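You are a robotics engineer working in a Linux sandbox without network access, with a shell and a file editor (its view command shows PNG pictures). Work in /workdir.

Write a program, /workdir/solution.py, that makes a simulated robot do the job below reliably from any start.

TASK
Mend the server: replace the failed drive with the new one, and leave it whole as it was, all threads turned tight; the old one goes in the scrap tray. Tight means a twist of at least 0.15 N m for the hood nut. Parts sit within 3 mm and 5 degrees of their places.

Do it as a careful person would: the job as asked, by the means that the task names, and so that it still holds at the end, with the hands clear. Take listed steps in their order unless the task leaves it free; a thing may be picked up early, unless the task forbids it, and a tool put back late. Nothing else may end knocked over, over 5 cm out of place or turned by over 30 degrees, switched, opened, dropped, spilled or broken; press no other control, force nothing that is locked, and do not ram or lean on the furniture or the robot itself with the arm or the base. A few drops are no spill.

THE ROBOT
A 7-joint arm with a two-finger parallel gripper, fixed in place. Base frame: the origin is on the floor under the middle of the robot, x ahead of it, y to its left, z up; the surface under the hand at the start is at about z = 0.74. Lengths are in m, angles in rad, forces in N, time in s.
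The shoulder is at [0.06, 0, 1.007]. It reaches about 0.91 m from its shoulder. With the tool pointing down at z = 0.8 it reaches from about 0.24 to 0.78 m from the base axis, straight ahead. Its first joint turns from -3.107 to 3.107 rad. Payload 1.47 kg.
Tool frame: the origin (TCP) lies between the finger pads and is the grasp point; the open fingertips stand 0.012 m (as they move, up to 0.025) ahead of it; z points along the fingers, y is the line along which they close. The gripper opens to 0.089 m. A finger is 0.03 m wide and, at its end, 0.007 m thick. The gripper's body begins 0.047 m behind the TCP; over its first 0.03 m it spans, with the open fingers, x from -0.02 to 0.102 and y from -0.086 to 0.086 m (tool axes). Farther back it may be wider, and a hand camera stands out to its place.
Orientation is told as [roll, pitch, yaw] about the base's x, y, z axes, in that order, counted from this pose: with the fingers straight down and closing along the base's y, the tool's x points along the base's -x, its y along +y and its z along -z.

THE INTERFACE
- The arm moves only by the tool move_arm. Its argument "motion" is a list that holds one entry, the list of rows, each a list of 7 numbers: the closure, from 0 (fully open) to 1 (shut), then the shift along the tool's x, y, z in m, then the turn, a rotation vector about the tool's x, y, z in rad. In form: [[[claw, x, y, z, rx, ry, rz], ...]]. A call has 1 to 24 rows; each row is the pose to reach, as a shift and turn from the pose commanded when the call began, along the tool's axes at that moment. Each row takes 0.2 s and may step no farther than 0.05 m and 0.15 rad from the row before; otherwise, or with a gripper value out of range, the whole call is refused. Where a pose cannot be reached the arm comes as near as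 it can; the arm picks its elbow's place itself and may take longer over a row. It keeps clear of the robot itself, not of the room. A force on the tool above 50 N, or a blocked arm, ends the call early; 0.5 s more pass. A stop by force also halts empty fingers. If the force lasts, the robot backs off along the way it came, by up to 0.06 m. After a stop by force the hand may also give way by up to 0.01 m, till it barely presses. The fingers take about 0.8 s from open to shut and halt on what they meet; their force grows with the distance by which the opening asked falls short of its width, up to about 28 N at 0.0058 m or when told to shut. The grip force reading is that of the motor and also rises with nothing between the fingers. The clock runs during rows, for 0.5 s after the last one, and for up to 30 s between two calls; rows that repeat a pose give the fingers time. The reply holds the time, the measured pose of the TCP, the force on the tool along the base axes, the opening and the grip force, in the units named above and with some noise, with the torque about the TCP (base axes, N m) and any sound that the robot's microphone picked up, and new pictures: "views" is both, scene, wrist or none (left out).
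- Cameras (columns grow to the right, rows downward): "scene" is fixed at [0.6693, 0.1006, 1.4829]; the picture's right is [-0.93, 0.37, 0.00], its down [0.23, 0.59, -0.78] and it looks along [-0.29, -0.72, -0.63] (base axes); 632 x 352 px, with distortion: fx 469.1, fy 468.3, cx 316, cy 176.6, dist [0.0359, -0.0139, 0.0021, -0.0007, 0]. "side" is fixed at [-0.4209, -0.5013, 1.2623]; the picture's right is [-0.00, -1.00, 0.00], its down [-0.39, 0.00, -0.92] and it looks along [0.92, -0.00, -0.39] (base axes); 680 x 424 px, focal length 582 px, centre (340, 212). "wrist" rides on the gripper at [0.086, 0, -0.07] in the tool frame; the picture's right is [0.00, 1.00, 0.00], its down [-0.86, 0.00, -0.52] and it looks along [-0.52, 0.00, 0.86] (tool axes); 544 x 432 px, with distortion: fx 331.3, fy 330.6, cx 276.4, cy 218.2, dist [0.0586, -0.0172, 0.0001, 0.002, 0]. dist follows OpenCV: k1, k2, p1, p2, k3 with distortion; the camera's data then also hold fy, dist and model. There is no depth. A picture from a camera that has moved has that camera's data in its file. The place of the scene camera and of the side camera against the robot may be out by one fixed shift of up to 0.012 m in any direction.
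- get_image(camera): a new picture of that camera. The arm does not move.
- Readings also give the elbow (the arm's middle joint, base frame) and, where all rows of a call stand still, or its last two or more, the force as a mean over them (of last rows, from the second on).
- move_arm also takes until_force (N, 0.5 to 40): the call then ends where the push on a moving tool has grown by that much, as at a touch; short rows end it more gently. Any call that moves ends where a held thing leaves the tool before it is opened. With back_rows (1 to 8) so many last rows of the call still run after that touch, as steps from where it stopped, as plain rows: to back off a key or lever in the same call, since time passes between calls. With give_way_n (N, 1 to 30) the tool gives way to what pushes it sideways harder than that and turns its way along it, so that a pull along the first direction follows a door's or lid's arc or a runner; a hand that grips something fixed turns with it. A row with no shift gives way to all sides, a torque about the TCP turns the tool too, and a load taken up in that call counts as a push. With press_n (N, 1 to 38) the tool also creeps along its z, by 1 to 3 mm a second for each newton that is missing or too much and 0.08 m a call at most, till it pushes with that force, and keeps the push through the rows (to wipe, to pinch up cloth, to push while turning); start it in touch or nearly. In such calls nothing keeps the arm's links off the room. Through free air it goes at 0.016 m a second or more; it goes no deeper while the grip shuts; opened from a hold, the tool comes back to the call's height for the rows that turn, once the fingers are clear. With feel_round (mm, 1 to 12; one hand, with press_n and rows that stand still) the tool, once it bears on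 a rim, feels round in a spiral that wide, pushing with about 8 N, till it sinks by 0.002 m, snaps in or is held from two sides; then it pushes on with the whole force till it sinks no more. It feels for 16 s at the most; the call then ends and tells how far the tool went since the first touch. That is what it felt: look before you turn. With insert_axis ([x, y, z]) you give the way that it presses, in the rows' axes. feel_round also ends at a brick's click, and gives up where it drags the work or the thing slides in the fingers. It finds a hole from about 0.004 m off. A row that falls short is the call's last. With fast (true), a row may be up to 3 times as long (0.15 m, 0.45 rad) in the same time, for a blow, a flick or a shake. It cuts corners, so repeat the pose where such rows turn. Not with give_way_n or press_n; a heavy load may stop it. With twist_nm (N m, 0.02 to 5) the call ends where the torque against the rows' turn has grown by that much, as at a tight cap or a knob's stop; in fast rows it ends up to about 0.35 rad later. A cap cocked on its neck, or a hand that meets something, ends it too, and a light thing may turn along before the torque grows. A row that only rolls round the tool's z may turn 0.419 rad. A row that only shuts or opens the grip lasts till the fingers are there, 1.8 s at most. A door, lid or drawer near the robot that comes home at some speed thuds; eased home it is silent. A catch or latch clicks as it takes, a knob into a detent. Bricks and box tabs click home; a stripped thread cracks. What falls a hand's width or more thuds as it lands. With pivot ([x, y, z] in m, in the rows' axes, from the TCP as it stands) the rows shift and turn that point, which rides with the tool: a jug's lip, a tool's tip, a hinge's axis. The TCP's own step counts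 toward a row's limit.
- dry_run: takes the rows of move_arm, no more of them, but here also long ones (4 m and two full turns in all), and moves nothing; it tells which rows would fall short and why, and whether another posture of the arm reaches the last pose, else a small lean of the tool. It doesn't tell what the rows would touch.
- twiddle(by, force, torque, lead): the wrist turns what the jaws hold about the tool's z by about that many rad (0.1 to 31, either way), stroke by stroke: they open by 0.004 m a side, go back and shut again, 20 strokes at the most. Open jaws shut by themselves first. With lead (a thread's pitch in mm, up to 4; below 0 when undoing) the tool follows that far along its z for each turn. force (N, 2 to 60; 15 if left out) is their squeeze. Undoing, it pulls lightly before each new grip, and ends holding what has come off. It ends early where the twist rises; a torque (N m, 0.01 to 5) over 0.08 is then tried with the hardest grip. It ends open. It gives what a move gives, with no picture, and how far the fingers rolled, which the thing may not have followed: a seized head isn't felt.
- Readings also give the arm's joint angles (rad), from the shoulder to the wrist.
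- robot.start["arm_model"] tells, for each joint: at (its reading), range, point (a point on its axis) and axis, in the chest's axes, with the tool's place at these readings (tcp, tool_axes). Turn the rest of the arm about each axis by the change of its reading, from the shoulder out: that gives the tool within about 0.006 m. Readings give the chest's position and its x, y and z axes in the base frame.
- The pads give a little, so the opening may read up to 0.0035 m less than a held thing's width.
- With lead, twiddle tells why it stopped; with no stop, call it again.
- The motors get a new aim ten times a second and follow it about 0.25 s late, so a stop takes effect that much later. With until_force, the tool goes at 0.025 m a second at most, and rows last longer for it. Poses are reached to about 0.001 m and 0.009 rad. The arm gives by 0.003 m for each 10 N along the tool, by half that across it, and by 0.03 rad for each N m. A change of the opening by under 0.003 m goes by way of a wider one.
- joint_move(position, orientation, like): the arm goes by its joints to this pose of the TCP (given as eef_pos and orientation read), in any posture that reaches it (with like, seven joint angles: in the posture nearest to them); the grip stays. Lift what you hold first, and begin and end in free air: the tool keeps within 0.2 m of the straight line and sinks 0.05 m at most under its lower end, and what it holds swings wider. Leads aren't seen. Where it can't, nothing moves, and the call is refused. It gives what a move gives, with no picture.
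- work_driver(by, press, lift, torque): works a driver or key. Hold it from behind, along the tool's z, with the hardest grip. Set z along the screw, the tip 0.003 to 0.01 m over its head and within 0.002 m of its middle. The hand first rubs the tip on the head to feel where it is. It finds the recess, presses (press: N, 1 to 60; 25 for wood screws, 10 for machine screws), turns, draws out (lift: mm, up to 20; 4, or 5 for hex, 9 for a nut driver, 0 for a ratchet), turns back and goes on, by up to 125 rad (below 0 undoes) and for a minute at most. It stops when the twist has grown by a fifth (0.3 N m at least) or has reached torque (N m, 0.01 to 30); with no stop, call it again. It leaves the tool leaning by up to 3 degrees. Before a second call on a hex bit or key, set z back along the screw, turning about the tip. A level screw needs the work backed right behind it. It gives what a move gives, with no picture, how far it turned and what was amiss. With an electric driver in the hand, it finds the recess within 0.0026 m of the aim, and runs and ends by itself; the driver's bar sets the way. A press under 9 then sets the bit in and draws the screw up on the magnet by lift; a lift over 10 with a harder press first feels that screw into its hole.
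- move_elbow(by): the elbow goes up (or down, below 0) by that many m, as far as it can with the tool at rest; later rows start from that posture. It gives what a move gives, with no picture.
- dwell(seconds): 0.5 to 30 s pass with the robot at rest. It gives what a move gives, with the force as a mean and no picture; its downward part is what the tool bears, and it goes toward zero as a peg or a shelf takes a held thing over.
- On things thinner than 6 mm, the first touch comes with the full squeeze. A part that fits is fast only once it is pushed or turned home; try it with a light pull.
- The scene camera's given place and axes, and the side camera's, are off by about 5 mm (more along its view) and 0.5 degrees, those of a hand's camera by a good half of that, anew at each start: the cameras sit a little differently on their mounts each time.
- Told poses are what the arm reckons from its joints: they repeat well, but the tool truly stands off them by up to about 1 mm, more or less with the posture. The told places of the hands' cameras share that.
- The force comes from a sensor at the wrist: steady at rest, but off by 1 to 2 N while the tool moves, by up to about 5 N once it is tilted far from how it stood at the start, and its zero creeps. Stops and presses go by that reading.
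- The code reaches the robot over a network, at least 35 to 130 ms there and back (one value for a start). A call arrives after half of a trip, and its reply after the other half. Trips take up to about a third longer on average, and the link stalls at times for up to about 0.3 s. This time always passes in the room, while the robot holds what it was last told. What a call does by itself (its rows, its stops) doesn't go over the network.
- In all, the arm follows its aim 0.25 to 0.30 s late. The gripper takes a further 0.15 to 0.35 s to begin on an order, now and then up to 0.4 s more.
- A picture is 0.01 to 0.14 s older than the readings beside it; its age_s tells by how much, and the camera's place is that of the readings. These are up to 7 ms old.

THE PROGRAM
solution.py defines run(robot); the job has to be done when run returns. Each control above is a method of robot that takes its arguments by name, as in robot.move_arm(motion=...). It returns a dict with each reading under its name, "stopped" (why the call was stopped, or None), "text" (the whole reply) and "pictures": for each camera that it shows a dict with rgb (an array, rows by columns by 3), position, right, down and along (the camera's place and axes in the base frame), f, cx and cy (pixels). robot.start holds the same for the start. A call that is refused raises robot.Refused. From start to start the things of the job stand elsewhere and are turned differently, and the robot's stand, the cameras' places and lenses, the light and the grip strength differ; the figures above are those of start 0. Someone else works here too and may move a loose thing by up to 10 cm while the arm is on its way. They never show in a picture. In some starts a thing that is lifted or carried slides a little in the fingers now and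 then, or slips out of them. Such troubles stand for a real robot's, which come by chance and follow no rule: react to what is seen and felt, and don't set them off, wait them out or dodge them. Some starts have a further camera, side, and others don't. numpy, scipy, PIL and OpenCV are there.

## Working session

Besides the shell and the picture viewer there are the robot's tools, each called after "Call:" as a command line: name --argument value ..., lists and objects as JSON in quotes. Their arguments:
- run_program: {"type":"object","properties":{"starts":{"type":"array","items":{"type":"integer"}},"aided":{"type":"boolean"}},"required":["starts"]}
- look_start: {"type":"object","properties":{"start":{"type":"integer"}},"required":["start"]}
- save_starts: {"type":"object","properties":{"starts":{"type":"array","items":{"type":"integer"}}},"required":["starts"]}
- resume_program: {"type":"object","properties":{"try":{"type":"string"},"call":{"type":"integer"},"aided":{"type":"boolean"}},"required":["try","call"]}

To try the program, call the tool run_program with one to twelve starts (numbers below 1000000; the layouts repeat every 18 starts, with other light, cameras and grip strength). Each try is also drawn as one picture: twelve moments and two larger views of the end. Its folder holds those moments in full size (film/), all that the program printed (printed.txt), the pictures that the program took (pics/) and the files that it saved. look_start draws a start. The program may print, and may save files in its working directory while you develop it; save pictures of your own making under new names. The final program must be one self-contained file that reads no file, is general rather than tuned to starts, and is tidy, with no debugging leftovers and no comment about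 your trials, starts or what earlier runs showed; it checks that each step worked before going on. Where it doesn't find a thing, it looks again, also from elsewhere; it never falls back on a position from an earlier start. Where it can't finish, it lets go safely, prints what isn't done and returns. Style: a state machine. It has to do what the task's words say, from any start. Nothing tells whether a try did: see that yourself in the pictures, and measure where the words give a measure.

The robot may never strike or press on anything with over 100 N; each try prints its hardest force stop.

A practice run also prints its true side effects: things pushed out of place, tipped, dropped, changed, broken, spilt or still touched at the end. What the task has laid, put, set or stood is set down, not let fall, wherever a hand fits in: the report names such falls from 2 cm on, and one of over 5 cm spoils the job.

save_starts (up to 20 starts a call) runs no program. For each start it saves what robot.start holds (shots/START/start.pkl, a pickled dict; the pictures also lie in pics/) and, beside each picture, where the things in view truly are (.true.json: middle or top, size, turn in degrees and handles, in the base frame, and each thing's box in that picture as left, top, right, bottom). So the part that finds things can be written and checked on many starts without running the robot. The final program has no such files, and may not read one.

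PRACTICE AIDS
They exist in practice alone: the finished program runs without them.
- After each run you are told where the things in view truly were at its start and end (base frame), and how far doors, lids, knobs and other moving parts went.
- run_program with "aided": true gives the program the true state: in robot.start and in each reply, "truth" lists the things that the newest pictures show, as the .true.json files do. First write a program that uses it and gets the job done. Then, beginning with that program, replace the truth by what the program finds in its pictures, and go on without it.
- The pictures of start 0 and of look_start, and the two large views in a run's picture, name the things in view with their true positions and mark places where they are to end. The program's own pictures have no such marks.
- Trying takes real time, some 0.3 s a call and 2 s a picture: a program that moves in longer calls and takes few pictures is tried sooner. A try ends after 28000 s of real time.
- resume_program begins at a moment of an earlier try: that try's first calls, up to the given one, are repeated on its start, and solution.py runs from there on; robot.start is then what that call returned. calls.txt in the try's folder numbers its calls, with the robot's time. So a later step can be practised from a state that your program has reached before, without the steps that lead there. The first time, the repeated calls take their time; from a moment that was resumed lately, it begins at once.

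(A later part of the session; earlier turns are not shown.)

```bash
cd /workdir; sed -n 331,700p src/a_vision.py
```

```text
def open_server(eye):
    rim = face(eye, block(0.0818, 0.0523, -0.0435, -0.0435), -RED, 2)
    rim[(rim[:, 6:9] * (eye - rim[:, :3])).sum(1) < 0, 9:] = GREY
    collar = circle((STUD_X, 0, -0.004), 0.00665, GREY)
    tips = [face(eye, WHITE_TIP + [bay.p, (0, 0, 0)], BLUE, 2) for bay in BAYS]
    return np.vstack([rim, collar, *tips])


def stud_tip(eye):
    return circle((0, 0, 0), 0.0018, GREY)


def tray(eye):
    return face(eye, block(*TRAY_HALF, 0, 0), GREEN - BLUE, 2)


# ---------------------------------------------------------------- paints
# A shade is red and blue against green, and green: all as logarithms, less those of the work
# board. A thing's skin is rows of: a point, the area round it as a normal, and its paint.

SHADES = {"board": (0, 0, 0), "table": (-0.31, 0.32, -0.27), "yellow": (0, -0.62, 0.47),
          "dark grey": (-0.12, 0.15, -0.55), "pale grey": (-0.16, 0.19, 0.55),
          "blue": (-0.5, 0.67, 0), "green": (-0.7, -0.18, -0.3), "red": (0.53, 0.14, -0.1)}
Paint = IntEnum("Paint", "dark pale grey blue green red", start=0)


def shade(colours):
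    red, green, blue = np.moveaxis(np.log(colours + 8), -1, 0)
    return np.stack([red - green, blue - green, green], -1)


def box_skin(box, paint, spacing, axes=range(3)):
    (centre, half), rows = box, []
    for k in axes:
        counts = np.where(np.arange(3) == k, 1, np.ceil(2 * half / spacing)).astype(int)
        cells = (np.indices(counts).reshape(3, -1).T + 0.5) / counts * 2 - 1
        area = 4 * np.delete(half, k).prod() / len(cells)
        for normal in (np.eye(3)[k], -np.eye(3)[k]):
            rows += [(*centre + half * (cell + normal), *area * normal, paint) for cell in cells]
    return np.array(rows)


def drive_skin(paint):
    return np.vstack([box_skin(TAB, paint, 0.009), box_skin(WHITE_TIP, Paint.pale, 0.01),
                      box_skin(LABELS, Paint.pale, 0.016, [0]),
                      box_skin(CASE, Paint.dark, 0.014, [1, 2])])


def hood_skin():
    top = box_skin(HOOD_SHELL, Paint.pale, 0.02, [2])
    return np.vstack([top[top[:, 5] > 0], box_skin(HOOD_SHELL, Paint.grey, 0.02),
                      box_skin(HANDLE, Paint.dark, 0.014)])


def has_handle(view, pose):
    handle = view.colours(pose(grid(0.015, 0.003, 0.018, 0.003) + (HANDLE_X, 0, 0)))
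    return np.median(handle) < 0.75 * np.median(view.colours(pose(grid(0.07, 0.04))))


def has_nut(view, pose):
    return has_handle(view, pose) and is_blue(view, pose @ at(STUD_X, 0, NUT_HEIGHT))


def is_blue(view, pose):
    return view.tint(pose(grid(0.008, 0.008, -0.006, 0.004)), BLUE, RED) > 0.08


def is_green(view, pose):
    return view.tint(pose(grid(0.004, 0.014, 0, 0.002) + (0, 0.004, 0)), GREEN, RED) > 0.1


def is_red(view, pose):
    return view.tint(pose(grid(0.004, 0.014, 0, 0.002) + (0, 0.004, 0)), RED, GREEN) > 0.2


def has_tabs(view, pose):
    return sum(is_green(view, pose @ bay) for bay in BAYS) >= len(BAYS) - 1


def is_yellow(view, pose):
    return view.tint(pose(grid(0.05, 0.07, -0.02)), GREEN, BLUE) > 0.2


def any_colour(view, pose):
    return True


# ---------------------------------------------------------------- the things

BAYS = [at(x, 0, TAB_LEVEL) for x in BAYS_X]
X_AXIS, Y_AXIS, _ = np.eye(3)
UPRIGHT, UPSIDE_DOWN = np.eye(3), rot(math.pi * X_AXIS)
X_UP, X_DOWN, Y_UP, Y_DOWN = (rot(axis * math.pi / 2)
                              for axis in (-Y_AXIS, Y_AXIS, X_AXIS, -X_AXIS))

# How far a fit may move a thing along and turn it about two level axes and the upright one.
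ON_A_LEVEL = (0.005, 0.005, 0, 0, 0, 0.05)
AT_ANY_LEVEL = (0.005, 0.005, 0.005, 0, 0, 0.05)
ANY_WAY = (0.005, 0.005, 0.005, 0.05, 0.05, 0.05)
UP_AND_DOWN = (0.0003, 0.0003, 0.005, 0, 0, 0)
SLID = (0.0001, 0.0005, 0.005, 0, 0, 0)
SLID_AND_SWUNG = (0.002, 0.001, 0.005, 0.005, 0.05, 0.005)


@dataclass(eq=False)
class Grip:
    tool: Pose                  # the tool's pose in the frame of the thing
    width: float

    @property
    def opening(self):
        return min(self.width + 0.015, FULL_OPENING)


@dataclass(eq=False)
class Thing:
    name: str
    model: callable             # its edges when it stands upright
    check: callable             # tests its colours
    blocks: list = ()           # its shape
    cell: float = 0.0015        # how finely it is searched for
    turn: float = math.pi       # by how much it can turn before it looks the same
    resting: tuple = ON_A_LEVEL


@dataclass(eq=False, kw_only=True)
class Part(Thing):
    """A thing that is carried, and so may come to lie any way."""

    whole: callable             # its edges from any side
    skin: np.ndarray
    mark: tuple                 # a paint and a block by which it is spotted
    sides: tuple                # the ways it can rest, the best for setting it down first
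    grips: list                 # the grips in which the job is done
    pinches: list               # other places to hold it by: a point, an axis and a width
    play: tuple = SLID_AND_SWUNG
    spot: tuple = (0.15, -0.1)  # where on the board it is best put aside

    @cached_property
    def points(self):
        return points_in(self.blocks)

    def resting_at(self, spot, side):
        """Its pose when it rests in the middle of a spot."""
        points = self.points @ side.T
        middle = (points.min(0) + points.max(0)) / 2
        return spot @ Pose((-middle[0], -middle[1], -points[:, 2].min()), side)

    def grips_at(self, pose):
        """All grips from above on its pinches, with the fingertips clear of what it lies on."""
        floor, grips = pose(self.points)[:, 2].min() + 0.0015, []
        for (point, axis, width), way in product(self.pinches, (1, -1)):
            y = way * pose.R @ axis
            if abs(y[2]) > 0.7:
                continue
            x = unit(np.cross(y, UP))
            for tilt in np.radians((0, 15, -15, 30, -30, 45, 55, 62)):
                turn = np.c_[x, y, np.cross(x, y)] @ rot((0, tilt, 0)) @ FINGERS_DOWN
                tool = Pose(pose(point) - turn[:, 2] * (fingertip(width) - 0.011), turn)
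                lowest = tool(hand_points(width)[0])[:, 2].min()
                if lowest > floor - 0.014:
                    tool = backed_off(tool, max(floor - lowest, 0))
                    grips.append(Grip(pose.inverse() @ tool, width))
        return grips


def drive_part(name, colour, check, paint, sides, grips):
    pinches = ([((0, 0, z), Y_AXIS, 0.076) for z in (-0.06, -0.045, -0.08, -0.105)]
               + [((0, 0, z), Y_AXIS, 0.04) for z in (-0.007, -0.002)]
               + [((0, y, z), X_AXIS, 0.017) for z in (-0.045, -0.075, -0.11)
                  for y in (-0.025, 0.025)]
               + [((0, y, -0.006), X_AXIS, 0.01) for y in (0, -0.012, 0.012)])
    return Part(name, partial(tab, colour), check, DRIVE_BLOCKS, whole=partial(drive, colour),
                skin=drive_skin(paint), mark=(paint, TAB), sides=sides, grips=grips,
                pinches=pinches)


CLOSED_SERVER = Thing("server", hood_top, has_nut, cell=0.004, resting=AT_ANY_LEVEL)
OPEN_SERVER = Thing("open server", open_server, has_tabs, turn=0.6)
STUD = Thing("stud", stud_tip, any_colour, cell=0.0005, turn=0)
TRAY = Thing("scrap tray", tray, is_yellow, TRAY_BLOCKS, 0.003, math.pi / 2)
NUT = Part(
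    "nut", nut, is_blue, [NUT_BLOCK], turn=0, whole=nut, play=SLID,
    skin=box_skin(NUT_BLOCK, Paint.blue, 0.009), mark=(Paint.blue, NUT_BLOCK),
    sides=(UPRIGHT, X_UP, UPSIDE_DOWN),
    grips=[Grip(hand((0, 0, 0.009), FACING + yaw), 0.025) for yaw in YAWS],
    pinches=[(rot(UP * yaw) @ (x, 0, -KNURL_HEIGHT / 2), rot(UP * yaw) @ Y_AXIS, 0.025)
             for x in (0, -0.008, 0.008) for yaw in YAWS[:6]]
    + [((0, 0, -NUT_HEIGHT / 2), UP, NUT_HEIGHT)])
HOOD = Part(
    "hood", hood, has_handle, HOOD_BLOCKS, 0.003, math.pi / 2, AT_ANY_LEVEL, whole=hood,
    skin=hood_skin(), mark=(Paint.pale, HOOD_SHELL), spot=(-0.22, -0.02),
    sides=(UPRIGHT, Y_UP, Y_DOWN, UPSIDE_DOWN),
    grips=[Grip(hand((HANDLE_X, 0, 0.027), yaw), 0.014) for yaw in (math.pi, 0)],
    pinches=[((HANDLE_X, 0, 0.014), Y_AXIS, 0.014), ((HANDLE_X, 0, 0.014), X_AXIS, 0.05)]
    + [((x, y, -0.028), X_AXIS, 0.002) for y in (0, -0.025, 0.025) for x in (-0.081, 0.081)])
OLD_DRIVE = drive_part(
    "failed drive", RED - GREEN, is_red, Paint.red, (X_UP, X_DOWN, UPRIGHT, Y_UP, Y_DOWN),
    [Grip(at(0, 0, 0, yaw) @ corner_at((-0.009, 0, -0.018), 0, -math.radians(30), 0.04), 0.04)
     for yaw in (0, math.pi)])
OLD_DRIVE.grips += [grip for side in (X_UP, X_DOWN)
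                    for grip in OLD_DRIVE.grips_at(Pose((0, 0, 0), side))
                    if grip.width == 0.04 and grip.tool.R[2, 2] < -0.45]
NEW_DRIVE = drive_part(
    "new drive", GREEN - RED, is_green, Paint.green, (UPRIGHT, X_UP, X_DOWN, Y_UP, Y_DOWN),
    [Grip(corner_at((0, -0.014, -0.018), FACING, math.radians(20), 0.01), 0.01)])


# ---------------------------------------------------------------- pictures

def camera_axes(picture):
    axes = np.array([picture["right"], picture["down"], picture["along"]]).T
    return Rotation.from_matrix(axes).as_matrix()


def robust_solve(residuals, x, spread, scale):
    """Least squares that disregards outliers; spread is how far each unknown may be from 0."""
    x, spread = x.copy(), np.array(spread, float)
    free = np.flatnonzero(spread)
    prior = spread[free] ** -2
    for _ in range(4):
        r = residuals(x)
        J = np.stack([residuals(x + 1e-6 * step) - r for step in np.eye(len(x))[free]], 1) / 1e-6
        weighted = J.T / (1 + (r / scale) ** 2) ** 2
        x[free] -= np.linalg.solve(weighted @ J + np.diag(prior), weighted @ r + prior * x[free])
    return x


class View:
    """A picture with the pose of its camera and, for the wrist, of the tool and its opening."""

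    def __init__(self, picture, camera=None, tool=None, opening=None):
        self.rgb = picture["rgb"].astype(np.float32)
        self.camera = camera or Pose(picture["position"], camera_axes(picture))
        self.tool, self.opening = tool, opening
        self.screens = [(tool, finger_blocks(opening))] if tool else []
        self.focal = np.array([picture["f"], picture.get("fy", picture["f"])])
        self.centre = np.array([picture["cx"], picture["cy"]])
        self.distortion = picture.get("dist", np.zeros(5))

    def project(self, points):
        c = self.camera.inverse()(points)
        x, y = (np.clip(c[..., i] / np.maximum(c[..., 2], 1e-3), -1.5, 1.5) for i in (0, 1))
        k1, k2, p1, p2, k3 = self.distortion
        r2 = x * x + y * y
        gain = 1 + r2 * (k1 + r2 * (k2 + r2 * k3))
        u = x * gain + 2 * p1 * x * y + p2 * (r2 + 2 * x * x)
        v = y * gain + 2 * p2 * x * y + p1 * (r2 + 2 * y * y)
        return np.stack([u, v], -1) * self.focal + self.centre

    def sample(self, pixels):
        flat = pixels.astype(np.float32).reshape(len(pixels), -1, 2)
        colours = cv2.remap(self.rgb, flat, None, cv2.INTER_LINEAR,
                            borderMode=cv2.BORDER_REPLICATE)
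        return colours.reshape(*pixels.shape[:-1], 3)

    def shows(self, points):
        """Which points lie in the picture and not behind a finger or another known screen."""
        pixels = self.project(points)
        shown = ((pixels > 4) & (pixels < np.array(self.rgb.shape[1::-1]) - 5)).all(-1)
        for pose, blocks in self.screens:
            shown &= ~hidden(pose.inverse()(self.camera.p), pose.inverse()(points), blocks)
        return shown

    def colours(self, points):
        return self.sample(self.project(points)) + 1

    def tint(self, points, more, less):
        """How much more of one colour than of another the points have, from -1 to 1."""
        colours = self.colours(points)
        return np.percentile(colours @ (more - less) / (colours @ (more + less)), 75)

    def paints(self, board, covers):
        """For each paint, a picture of where it shows: from -1 for no, by 0 for unseen, to 1."""
        shades = shade(cv2.GaussianBlur(self.rgb, (0, 0), 0.8)) - board
        shades[..., 2] = np.clip(shades[..., 2], -0.55, 0.55)
        far = np.linalg.norm([(shades - known) * (1, 1, 0.18) for known in SHADES.values()], axis=-1)
        seen = np.pad(np.ones(np.array(far.shape[1:]) - 2), 1)
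        for pose, part in covers + [(self.tool, part) for part in finger_blocks(self.opening)]:
            pixels = self.project(pose(points_in([part])))
            cv2.fillConvexPoly(seen, cv2.convexHull(pixels.astype(np.int32)), 0)
        kinds = np.array([[paint.name in name for name in SHADES] for paint in Paint])
        return np.array([seen * np.clip((far[~kind].min(0) - far[kind].min(0)) / 0.06, -1, 1)
                         for kind in kinds], np.float32)

    def look_up(self, pictures, which, points):
        columns, rows = np.moveaxis(np.round(self.project(points)).astype(int), -1, 0)
        return pictures[which, rows.clip(0, len(self.rgb) - 1),
                        columns.clip(0, self.rgb.shape[1] - 1)]

    def edges_of(self, model, pose):
        """The model's edges in this view, thinned out evenly; none if most of it is unseen."""
        edges = model(pose.inverse()(self.camera.p))
        shown = self.shows(pose(edges[:, :3]))
        edges = edges[shown & (shown.sum() > 0.3 * len(edges))]
        cells = np.round(self.project(pose(edges[:, :3])) / 3)
        return edges[np.unique(cells, axis=0, return_index=True)[1]]

    def match(self, edges, pose, reach):
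        """Looks across each edge for a step in the picture, up to reach pixels away.

        Gives a function that tells by how many pixels the edges miss these steps at a pose.
        """
        points = edges[:, :3]
        pixels = self.project(pose(points))
        along = unit(self.project(pose(points + 1e-4 * edges[:, 3:6])) - pixels)
        across = along[:, ::-1] * (1, -1)
        bright = self.project(pose(points + 1e-4 * edges[:, 6:9])) - pixels
        across *= np.sign((across * bright).sum(1))[:, None]
        steps = np.arange(-reach - 3, reach + 3.1, 0.5)
        strips = (pixels[:, None, None] + steps[:, None, None] * across[:, None, None]
                  + np.arange(-1.5, 2)[:, None] * along[:, None, None])
        profile = (self.sample(strips).mean(2) * edges[:, None, 9:]).sum(2)
        slope = 2 * gaussian_filter1d(profile, 1.6, axis=1, order=1)[:, 5:-5]
        before, here, after, steps = slope[:, :-2], slope[:, 1:-1], slope[:, 2:], steps[6:-6]
        score = here * (here >= before) * (here > after) * (1 - 0.5 * (steps / reach) ** 2)
        offsets = steps + 0.25 * (before - after) / np.minimum(before - 2 * here + after, -1e-6)
        found = pixels + across * offsets[np.arange(len(score)), score.argmax(1)][:, None]
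        good = score.max(1) > 1.5
        points, found, across = points[good], found[good], across[good]
        return lambda trial: ((self.project(trial(points)) - found) * across).sum(1)

    def search(self, model, around, radius, turn, cell):
        """The upright poses at which the model's top matches best, best first.

        They lie on the level of a pose, within a radius of it and turned by up to an angle.
        """
        edges = model(UP)
        edges = edges[edges[:, 2] > edges[:, 2].max() - 0.003]
        edges = edges[np.unique(np.round(edges[:, :2] / cell), axis=0, return_index=True)[1]]
        size = math.ceil(np.linalg.norm(edges[:, :2], axis=1).max() / cell)
        places = grid(radius + size * cell, radius + size * cell, edges[:, 2].mean(), cell)
        plan, shown = self.colours(around(places)), self.shows(around(places))
        layers = []
        for colour in np.unique(edges[:, 9:], axis=0):
            image = cv2.GaussianBlur(plan @ colour, (0, 0), 1.0)
            slopes = np.array(np.gradient(image)[::-1])
            slopes *= shown / (np.hypot(*slopes) + 3)
            layers.append((slopes.astype(np.float32), edges[(edges[:, 9:] == colour).all(1)]))
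        yaws = np.linspace(-turn, turn, 2 * math.ceil(turn * size / 2) + 1)
        scores = np.zeros((len(yaws), *shown.shape), np.float32)
        for score, yaw in zip(scores, yaws):
            for slopes, part in layers:
                turned = at(0, 0, 0, yaw)
                columns, rows, _ = np.round(turned(part[:, :3]) / cell).astype(int).T + size
                for slope, bright in zip(slopes, turned(part[:, 6:9]).T):
                    kernel = np.zeros((2 * size + 1,) * 2, np.float32)
                    np.add.at(kernel, (rows, columns), bright)
                    score += cv2.filter2D(slope, -1, kernel, borderType=cv2.BORDER_CONSTANT)
        best = scores.max(0)
        peaks = np.argwhere((best == maximum_filter(best, size)) & (best > 0.1 * len(edges)))
        peaks = sorted(peaks, key=lambda peak: -best[tuple(peak)])[:8]
        return [around @ at(*places[r, c, :2], 0, yaws[scores[:, r, c].argmax()])
                for r, c in peaks]

    def locate(self, thing, around, radius, turn=math.pi):
        """The thing's pose on the level of a pose and within a radius of it, or None."""
        turn = min(turn, thing.turn)
        guesses = [around] + self.search(thing.model, around, radius, turn, thing.cell)
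        if turn == math.pi:
            guesses += [guess @ at(0, 0, 0, math.pi) for guess in guesses]
        return recognise([self], thing, guesses, thing.resting)

    def free_places(self, part, side, wish, now):
        """Poses, best first, in which a part would rest on a side on bare board near a wish.

        Where the part is now counts as bare.
        """
```

```bash
cd /workdir; sed -n 700,840p src/a_vision.py; sed -n 1,330p src/b_job.py
```

```text
        """
        spots = grid(0.3, 0.2, 0, CELL)
        hues, shown = unit(cv2.blur(self.colours(wish(spots)), (3, 3))), self.shows(wish(spots))
        bare = np.linalg.norm(hues - np.median(hues[shown], 0), axis=-1) < 0.07
        bare |= maximum_filter(hidden(now.inverse()(self.camera.p),
                                      (now.inverse() @ wish)(spots), part.blocks), 7)
        room, found = CELL * distance_transform_edt(np.pad(bare & shown, 1))[1:-1, 1:-1], []
        for yaw in YAWS:
            rest = part.resting_at(at(0, 0, 0, yaw), side)
            cells = np.round(rest(part.points)[:, 1::-1] / CELL).astype(int)
            cover = np.zeros(2 * np.abs(cells).max(0) + 1, np.uint8)
            cv2.fillConvexPoly(cover, cv2.convexHull((cells + np.abs(cells).max(0))[:, ::-1]
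                                                     .astype(np.int32)), 1)
            margin = minimum_filter(room, footprint=cover, mode="constant")
            worth = np.minimum(margin, 0.04) - 0.1 * np.linalg.norm(spots, axis=-1)
            for _ in range(3):
                best = np.unravel_index(np.where(margin > 0.012, worth, -1).argmax(), worth.shape)
                if margin[best] > 0.012:
                    found.append((0.002 * abs(yaw) - worth[best], wish @ Pose(spots[best]) @ rest))
                    margin[np.linalg.norm(spots - spots[best], axis=-1) < 0.06] = 0
        return [pose for _, pose in sorted(found, key=first)]


def fit(views, model, guess, spread, reaches=(10, 5, 3, 2), pivot=None):
    """The model's pose near a guess, and the share of its edges that the views show there."""
    x, pivot = np.zeros(6), pivot or guess.upright()
    lever = pivot.inverse() @ guess
    for reach in reaches:
        pose = pivot.nudged(x) @ lever
        edges = [view.edges_of(model, pose) for view in views]
        if min(map(len, edges)) < 6:
            return guess, 0.0
        parts = [view.match(seen, pose, reach) for view, seen in zip(views, edges)]

        def misses(nudge):
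            return np.concatenate([part(pivot.nudged(nudge) @ lever) for part in parts])

        x = robust_solve(misses, x, spread, reach / 2)
    return pivot.nudged(x) @ lever, np.sum(np.abs(misses(x)) < 1) / sum(map(len, edges))


def recognise(views, thing, guesses, spread):
    """The thing's pose that fits best near any of the guesses, or None if it isn't there."""
    fits = [fit(views, thing.model, guess, spread) for guess in guesses]
    fits = [(pose, share) for pose, share in fits if share > 0.6 and thing.check(views[0], pose)]
    return max(fits, key=lambda found: found[1])[0] if fits else None


# ---------------------------------------------------------------- finding a part that lies any way

def blurred(pictures, pixels):
    return np.array([cv2.GaussianBlur(picture, (0, 0), pixels) for picture in pictures])


def marks(views, paints, part, around, radius, heights):
    """Where, at these heights over a pose, the views best show the paint of a part's mark."""
    paint, (_, half) = part.mark
    spacing = np.median(half) / 2
    points = around(np.stack([grid(radius, radius, z, spacing)
                              for z in np.arange(*heights, spacing)]))
    votes = np.mean([view.look_up(blurred(np.maximum(seen[[paint]], 0), 1200 * spacing), 0, points)
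                     for view, seen in zip(views, paints)], 0)
    peaks = (votes == maximum_filter(votes, 7)) & (votes > 0.15)
    return points[peaks][np.argsort(-votes[peaks])]


def agreement(views, paints, skin, turns, places):
    """For many poses: how far each paint of the skin shows where it should, from -1 to 1.

    A pale face counts only as far as it faces up, to the light.
    """
    points = skin[:, :3] @ turns.transpose(0, 2, 1) + places[:, None]
    normals = skin[:, 3:6] @ turns.transpose(0, 2, 1)
    which = skin[:, 6].astype(int)
    lit = np.where(which == Paint.pale, np.clip(2 * unit(normals)[..., 2] - 0.6, 0, 1), 1)
    areas = np.array([np.maximum((normals * unit(view.camera.p - points)).sum(-1), 0) * lit
                      for view in views])
    shown = np.array([view.look_up(seen, which, points) for view, seen in zip(views, paints)])
    groups = which[:, None] == np.unique(which)
    whole = len(views) * np.linalg.norm(skin[:, 3:6], axis=1) @ groups
    return ((areas * shown).sum(0) @ groups / (areas.sum(0) @ groups + 0.2 * whole)).mean(1)


def likely_poses(views, paints, part, mark):
    """The poses with the part's mark near a point that agree best with the paints, for each of
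    its six sides up: of many turns at random, the best are varied in ever smaller steps."""
    random, (centre, half) = np.random.default_rng(0), part.mark[1]
    skin = part.skin - np.r_[centre, np.zeros(4)]
    turns = Rotation.random(3000, random).as_matrix()[:, None]
    places = mark + random.normal(size=(3000, 1, 3)) * (0.2, 0.2, 0.6) * np.median(half)
    sides = np.c_[turns[:, 0, 2], -turns[:, 0, 2]].argmax(1)
    for scale, kept in zip(0.72 ** np.arange(9), (8, 6, 4, 3, 3, 2, 2, 2, 2)):
        scores = agreement(views, [blurred(seen, 1 + 3 * scale) for seen in paints], skin,
                           turns.reshape(-1, 3, 3), places.reshape(-1, 3)).reshape(len(turns), -1)
        ranks = np.argsort(-scores.max(1))
        chosen = np.concatenate([ranks[sides[ranks] == side][:kept] for side in range(6)])
        best, sides = (chosen, scores.argmax(1)[chosen]), sides[chosen]
        steps = random.normal(size=(2, len(chosen), 30, 3)) * scale * (np.arange(30) > 0)[:, None]
        turns = rot(0.15 * steps[0].reshape(-1, 3)).reshape(-1, 30, 3, 3) @ turns[best][:, None]
        places = places[best][:, None] + 0.25 * np.median(half) * steps[1]
    return [Pose(p, R) @ Pose(-centre) for p, R in zip(places[:, 0], turns[:, 0])]


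def levelled(pose):
    """The pose with its most upright axis set exactly upright."""
    axis = pose.R[:, np.abs(pose.R[2]).argmax()]
    turn = Rotation.align_vectors(UP, axis * np.sign(axis[2]))[0]
    return Pose(pose.p, turn.as_matrix() @ pose.R)


def resting_pose(views, paints, part, mark, board, obstacles):
    """The part's pose that best fits the views and rests on something, or None."""
    points, centre = part.points, part.mark[1][0]

    def judged(guess, spread, reaches=(10, 5, 3, 2)):
        seeing = [view for view in views if len(view.edges_of(part.whole, guess)) >= 6]
        if len(seeing) < 2:
            return -1, guess
        pose, share = fit(seeing, part.whole, guess, spread, reaches)
        gap = min(gaps((place.inverse() @ pose)(points), blocks).min()
                  for place, blocks in obstacles)
        unsupported = np.clip(max(-gap, gap - 0.002), 0, 0.01)
        return share - 30 * unsupported - 0.06 * (spread is ANY_WAY), pose

    def best(fits):
        return max(fits, key=first)

    fits = [judged(guess, ANY_WAY) for guess in likely_poses(views, paints, part, mark)]
    for side, yaw in product(part.sides, YAWS):
        rest = part.resting_at(board @ at(0, 0, 0, yaw), side)
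        shift, coarse = mark - rest(centre), round(700 * np.median(part.mark[1][1]))
        shift[2] *= shift[2] > 0.06
        fits.append(judged(Pose(rest.p + shift, rest.R), AT_ANY_LEVEL, (coarse, 10, 5, 3, 2)))
    pose = best(fits)[1]
    for twin in (pose, pose @ at(0, 0, 0, math.pi)):
        fits += [judged(twin, ANY_WAY), judged(levelled(twin), AT_ANY_LEVEL)]
    score, pose = best(fits)
    return pose if score > 0.5 else None


class Camera:
    """The wrist camera, and how it sits on the tool."""

    def __init__(self, robot, arm):
        self.robot, self.arm = robot, arm
        picture = robot.start["pictures"]["wrist"]
        self.told = arm.pose.inverse() @ Pose(picture["position"], camera_axes(picture))
        self.mount = self.told

    def look(self):
        picture = self.robot.get_image(camera="wrist")["pictures"]["wrist"]
        tool = Pose(self.arm.pose.p, camera_axes(picture) @ self.told.R.T)
        return View(picture, tool @ self.mount, tool, self.arm.opening)

    def aimed_at(self, point, distance, yaw, tilt=0.45, roll=0.0):
        """The tool's pose that has a point in the free part of the picture, above the fingers."""
        turn = at(0, 0, 0, yaw).nudged((0, 0, 0, roll, 0, 0)) @ hand((0, 0, 0), 0, tilt)
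        return Pose(point - turn(self.told((0, -0.17 * distance, distance))), turn.R)

    def calibrate(self, sightings, server):
        """Sets the mount so that views of the hood from all sides agree, and the fingers show
        where they are. Gives the server's pose and the pixels by which the edges still miss."""
        rims = [view.match(view.edges_of(hood_top, pose), pose, 2) for view, pose in sightings]
        views, fingers = [view for view, _ in sightings], []

        def misses(x):
            for view in views:
                view.camera = view.tool @ self.told.nudged(x[:6])
            return np.concatenate([rim(server.nudged(x[6:12])) - x[12] for rim in rims]
                                  + [finger(view.tool) for finger, view in zip(fingers, views)])

        x, spread = np.zeros(13), [0.005] * 3 + [0.01] * 3 + [0.02] * 3 + [0.002, 0.002, 0.1, 1]
        for scale in (20, 5, 1):
            x = robust_solve(misses, x, spread, scale)
        fingers += [view.match(finger_edges(view.opening), view.tool, 4) for view in views]
        for scale in (2, 0.6):
            x = robust_solve(misses, x, spread, scale)
        self.mount = self.told.nudged(x[:6])
        return server.nudged(x[6:12]).upright(), np.median(np.abs(misses(x)))


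# ---------------------------------------------------------------- the arm

class Setback(Exception):
    """A step didn't work out."""


class Awkward(Setback):
    """A part lies so that it can't be taken in a grip that the job needs."""

    def __init__(self, part):
        super().__init__(f"the {part.name} lies awkwardly")
        self.part = part


class Arm:
    """Moves the tool to poses in the base frame, and notices when a held thing is gone.

    pose is where the tool is; aim is the commanded pose, from which the rows count;
    heard_pop tells that a drive was heard to leave its socket.
    """

    def __init__(self, robot):
        self.robot, self.claw, self.held_width, self.heard_pop = robot, 0.0, None, False
        self.note(robot.start)

    def note(self, reply):
        turn = Rotation.from_euler("xyz", reply["orientation"]).as_matrix()
        self.pose = self.aim = Pose(reply["eef_pos"], turn @ FINGERS_DOWN)
        self.opening, self.joints = reply["opening"], reply["joint angles"]
        self.heard_pop |= "pop" in reply.get("heard", "")
        stop = reply["stopped"] or ""
        if self.held_width and (abs(self.opening - self.held_width) > 0.004 or "left the" in stop):
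            self.held_width = None
            raise Setback("the part isn't in the fingers")
        return stop

    def move(self, poses, **options):
        rows = [[self.claw, *self.aim.nudge_to(pose).tolist()] for pose in poses]
        return self.note(self.robot.move_arm(motion=[rows], **options))

    def follow(self, poses, **options):
        """Goes through the poses; tells whether it was stopped on the way."""
        if self.move(poses, **options):
            return True
        miss = self.pose.nudge_to(poses[-1])
        if np.linalg.norm(miss[:3]) > 0.01 or np.linalg.norm(miss[3:]) > 0.1:
            raise Setback("the arm doesn't reach")
        self.aim = self.pose.nudged(0.75 * miss)
        return False

    def roll_at(self, pose):
        """About where the last joint stands at a pose."""
        return wrap(azimuth(pose(WRIST) - SHOULDER) - pose.yaw + math.pi)

    def strain(self, pose):
        """How near a pose is to the limits of the arm: 0 for well within, 1 for at them."""
        stretch = np.linalg.norm(pose(WRIST) - SHOULDER)
        return max(0, (stretch - 0.66) / 0.04, (0.35 - stretch) / 0.1,
                   (abs(self.roll_at(pose)) - 2.3) / 0.5, (math.acos(-pose.R[2, 2] * 0.999) - 1) / 0.2)

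    def swing(self, target):
        """Goes to a pose by the joints, into the posture with the elbow up."""
        self.note(self.robot.joint_move(
            position=target.p.tolist(),
            orientation=Rotation.from_matrix(target.R @ FINGERS_DOWN).as_euler("xyz").tolist(),
            like=[azimuth(target.p), 0.0, 0.0, 1.7, 0.0, 1.4, self.roll_at(target)]))

    def raise_elbow(self):
        self.note(self.robot.move_elbow(by=0.3))

    def go(self, target, step=0.035, **options):
        """Goes straight to a pose, turning the way that keeps the last joint in its range.

        Tells whether it was stopped on the way.
        """
        start, spin = self.aim, wrap(target.yaw - self.aim.yaw)
        roll = self.joints[6] - spin + wrap(azimuth(target.p) - azimuth(start.p))
        if abs(roll) > max(2.9, abs(self.joints[6]) + 0.1):
            spin += math.copysign(math.tau, roll)
        lean = Rotation.from_matrix(start.R.T @ rot(-UP * spin) @ target.R).as_rotvec()
        shift = target.p - start.p
        count = math.ceil(max(np.linalg.norm(shift) / step,
                              (abs(spin) + np.linalg.norm(lean)) / 0.145, 1))
        path = [within_reach(Pose(start.p + t * shift, rot(UP * spin * t) @ start.R @ rot(lean * t)))
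                for t in np.arange(1, count + 1) / count]
        return any(self.follow(path[i:i + 23] + path[i:i + 23][-1:], **options)
                   for i in range(0, count, 23))

    def feel(self, target, force=4, step=0.004):
        """Goes gently toward a pose; tells whether something stands in the way."""
        for _ in range(5):
            before = self.pose.p
            if not self.go(target, step, until_force=force):
                return False
            if np.linalg.norm(self.pose.p - before) < 0.001:
                break
            step = 0.002
        return True

    def ease_down(self, target):
        """Comes down to a pose in short steps, each of which lessens the last one's miss.

        Tells whether it got there.
        """
        for height in (0.008, 0.003, 0):
            if self.feel(backed_off(target, height), step=0.005):
                break
        return np.linalg.norm(self.pose.p - target.p) < 0.0025

    def feel_round(self, press):
        """Presses down and feels round for the opening that the held thing has missed."""
        self.move([self.aim] * 3, press_n=press, feel_round=3,
                  insert_axis=(self.aim.R.T @ -UP).tolist())

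    def grip(self, width):
        self.claw, self.held_width = 1.0, width
        self.follow([self.aim] * 2)

    def open(self, opening):
        self.claw, self.held_width = 1 - opening / FULL_OPENING, None
        self.follow([self.aim] * 2)

    def twiddle(self, way, **options):
        """Turns the nut on (1) or off (-1) for a while; gives the reason for an early stop."""
        self.held_width = None
        stop = self.note(self.robot.twiddle(by=31 * way, lead=way, force=20, **options))
        self.claw = 1 - self.opening / FULL_OPENING
        return stop

    def twist(self, torque):
        """Slowly turns the held nut on; tells whether it came to resist with that torque."""
        turns = [self.aim.nudged((0, 0, 0, 0, 0, 0.025 * k)) for k in range(1, 25)]
        return "torque" in self.move(turns, twist_nm=torque)


# ---------------------------------------------------------------- the job

FOOT = (0, 0, -DRIVE_LENGTH)
BESIDE_THE_SERVER = 0.12  # where a held drive shows against the board
SNUG_TORQUE, TIGHT_TORQUE = 0.2, 0.3
MOST_SETBACKS = 10
LOOKOUTS = [at(x, y, 0.06) for x in (-0.25, -0.1, 0.1, 0.25) for y in (-0.08, 0.09)]

Step = namedtuple("Step", "next if_empty_handed aim")
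STEPS = {
    "find_server": Step("calibrate", "find_server", "find the server"),
    "calibrate": Step("survey", "find_server", "measure the server"),
    "survey": Step("unscrew_nut", "survey", "find the tray and the new drive"),
    "unscrew_nut": Step("park_nut", "unscrew_nut", "unscrew the hood nut"),
    "park_nut": Step("lift_hood", "unscrew_nut", "put the nut aside"),
    "lift_hood": Step("park_hood", "lift_hood", "lift the hood off"),
    "park_hood": Step("pull_old_drive", "lift_hood", "put the hood aside"),
    "pull_old_drive": Step("scrap_old_drive", "pull_old_drive", "pull the failed drive"),
    "scrap_old_drive": Step("fetch_new_drive", "pull_old_drive", "lay it in the scrap tray"),
    "fetch_new_drive": Step("insert_new_drive", "fetch_new_drive", "fetch the new drive"),
    "insert_new_drive": Step("press_drives", "fetch_new_drive", "put it in the empty bay"),
    "press_drives": Step("fetch_hood", "fetch_new_drive", "press the drives home"),
    "fetch_hood": Step("fit_hood", "fetch_hood", "fetch the hood"),
    "fit_hood": Step("fetch_nut", "fetch_hood", "put the hood back on"),
    "fetch_nut": Step("start_nut", "fetch_nut", "fetch the nut"),
    "start_nut": Step("run_nut_down", "fetch_nut", "set it on the stud"),
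    "run_nut_down": Step("tighten_nut", "fetch_nut", "screw it down"),
    "tighten_nut": Step("done", "fetch_nut", "turn it tight"),
}
DETOUR = {
    "lift_awkward_part": Step("set_part_right", "resume", "lift a part that lies awkwardly"),
    "set_part_right": Step("resume", "resume", "set that part down better"),
}


class Job:
    """The state machine. Each state is a method that checks its own work; it may name the
    state to go to in place of the next one, or raise a Setback."""

    def __init__(self, robot):
        self.robot, self.arm = robot, Arm(robot)
        self.camera = Camera(robot, self.arm)
        self.server = self.stand = self.bay = self.tip = self.board_shade = None
        self.places, self.lost = {}, set()
        self.part = self.grip = self.held = self.targets = self.awkward = None
        self.setbacks, self.random = Counter(), np.random.default_rng(0)

    def run(self):
        state = step = "find_server"
        while state != "done" and max(self.setbacks.values(), default=0) < MOST_SETBACKS:
            entry = (STEPS | DETOUR)[state]
            try:
                state = getattr(self, state)() or entry.next
            except (Setback, self.robot.Refused) as trouble:
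                print(f"Trying to {entry.aim}: {trouble}")
                if isinstance(trouble, Awkward):
                    state, self.awkward = "lift_awkward_part", trouble.part
                self.setbacks[state] += 1
                if not isinstance(trouble, Awkward) and not self.arm.held_width:
                    self.note_loss()
                    state = entry.if_empty_handed
            state = step if state == "resume" else state
            step = step if state in DETOUR else state
        self.withdraw()
        left = list(STEPS)[list(STEPS).index(step):] if step in STEPS else []
        print("Not done: " + "; ".join(STEPS[s].aim for s in left) if left else "Job done.")

    # -- getting about

    @property
    def board(self):
        return self.server.raised(-SERVER_HEIGHT)

    @property
    def stud(self):
        return self.server @ at(STUD_X, 0, 0)

    @property
    def good_drives(self):
        return [self.server @ bay for bay in BAYS if bay is not self.bay]

    def obstacles(self, but):
        """The poses and blocks of all that is known to stand on the bench, but for one thing."""
        return ([(self.server, SERVER_BLOCKS + BENCH_BLOCKS)]
                + [(pose, DRIVE_BLOCKS) for pose in self.good_drives]
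                + [(self.stand, STAND_BLOCKS)] * bool(self.stand)
                + [(pose, thing.blocks) for thing, pose in self.places.items()
                   if thing is not but and thing not in self.lost])

    def clear_height(self, *tools):
        """The TCP's height at which the hand passes over everything, with what it holds turned
        as it is now, as at any of these poses, or hanging free. A lost part may stand high."""
        tops = [self.server.p[2] + (0.13 if self.lost - {TRAY} else 0.022)]
        tops += [pose(points_in(thing.blocks))[:, 2].max() for thing, pose in self.places.items()
                 if thing is not self.part and thing not in self.lost]
        points = self.held(self.part.points) if self.part else np.zeros((1, 3))
        downs = [unit(points.mean(0) - PADS)] + [-tool.R[2] for tool in (self.arm.pose, *tools)]
        return max(tops) + 0.015 + max(0.03, (points @ np.transpose(downs)).max())

    def rise(self, step=0.02, *tools):
        height = self.clear_height(*tools)
        if self.arm.pose.p[2] < height - 0.005:
            self.arm.go(self.arm.aim.at_height(height), step)

    def fly_over(self, target):
        """Goes to a pose, or to above it if it is lower than the clear height."""
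        self.rise(0.02, target)
        if abs(self.arm.joints[2]) > 0.7:
            self.arm.raise_elbow()
        if self.arm.go(target.at_height(max(target.p[2], self.clear_height(target)))):
            raise Setback("the arm was stopped on its way")

    def travel(self, target):
        self.fly_over(target)
        if self.arm.aim.p[2] > target.p[2] + 0.002 and self.arm.go(target, until_force=10):
            raise Setback("the arm was stopped on its way down")

    def crowding(self, part, pose, grip):
        """How little room the open hand has at a grip on a part: 0 for plenty, inf for none."""
        tool = pose @ grip.tool
        total = self.arm.strain(tool)
        if total > 1:
            return math.inf
        fingers, body = hand_points(grip.opening)
        for place, blocks in [(pose, part.blocks), (self.server @ LEAFLET, [LEAFLET_BLOCK]),
                              *self.obstacles(part)]:
            for points, least, plenty in ((fingers, 0.0005, 0.005), (body, 0.004, 0.016)):
                gap = gaps((place.inverse() @ tool)(points), blocks).min()
                if gap < least:
                    return math.inf
                total += max(0, 1 - gap / plenty) * (place is not pose)
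        return total

    def roomiest(self, part, pose, grips):
        """The grip on a part that leaves the hand most room, or None; earlier ones are better."""
        costs = [self.crowding(part, pose, grip) + self.rank(k, grips) for k, grip in enumerate(grips)]
        return grips[np.argmin(costs)] if min(costs) < math.inf else None

    def rank(self, k, choices):
        """What a choice costs for its place in a list; the more detours, the more is by chance."""
        chance = 0.1 * sum(self.setbacks[state] for state in DETOUR)
        return k / len(choices) / 2 + chance * self.random.random()

    def moves(self, part, pose, targets):
        """The moves of a part to the targets with room at both ends: a cost, a grip, a target."""
        grips, at_start = part.grips_at(pose), cache(partial(self.crowding, part, pose))
        pairs = [(self.rank(i, grips) + 2 * self.rank(k, targets), grip, target)
                 for (i, grip), (k, target) in product(enumerate(grips), enumerate(targets))
                 if target.R[2] @ grip.tool.R[:, 2] < -0.35]
        for rank, grip, target in sorted(pairs, key=first):
            if at_start(grip) < math.inf:
                cost = rank + at_start(grip) + self.crowding(part, target.raised(0.008), grip)
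```

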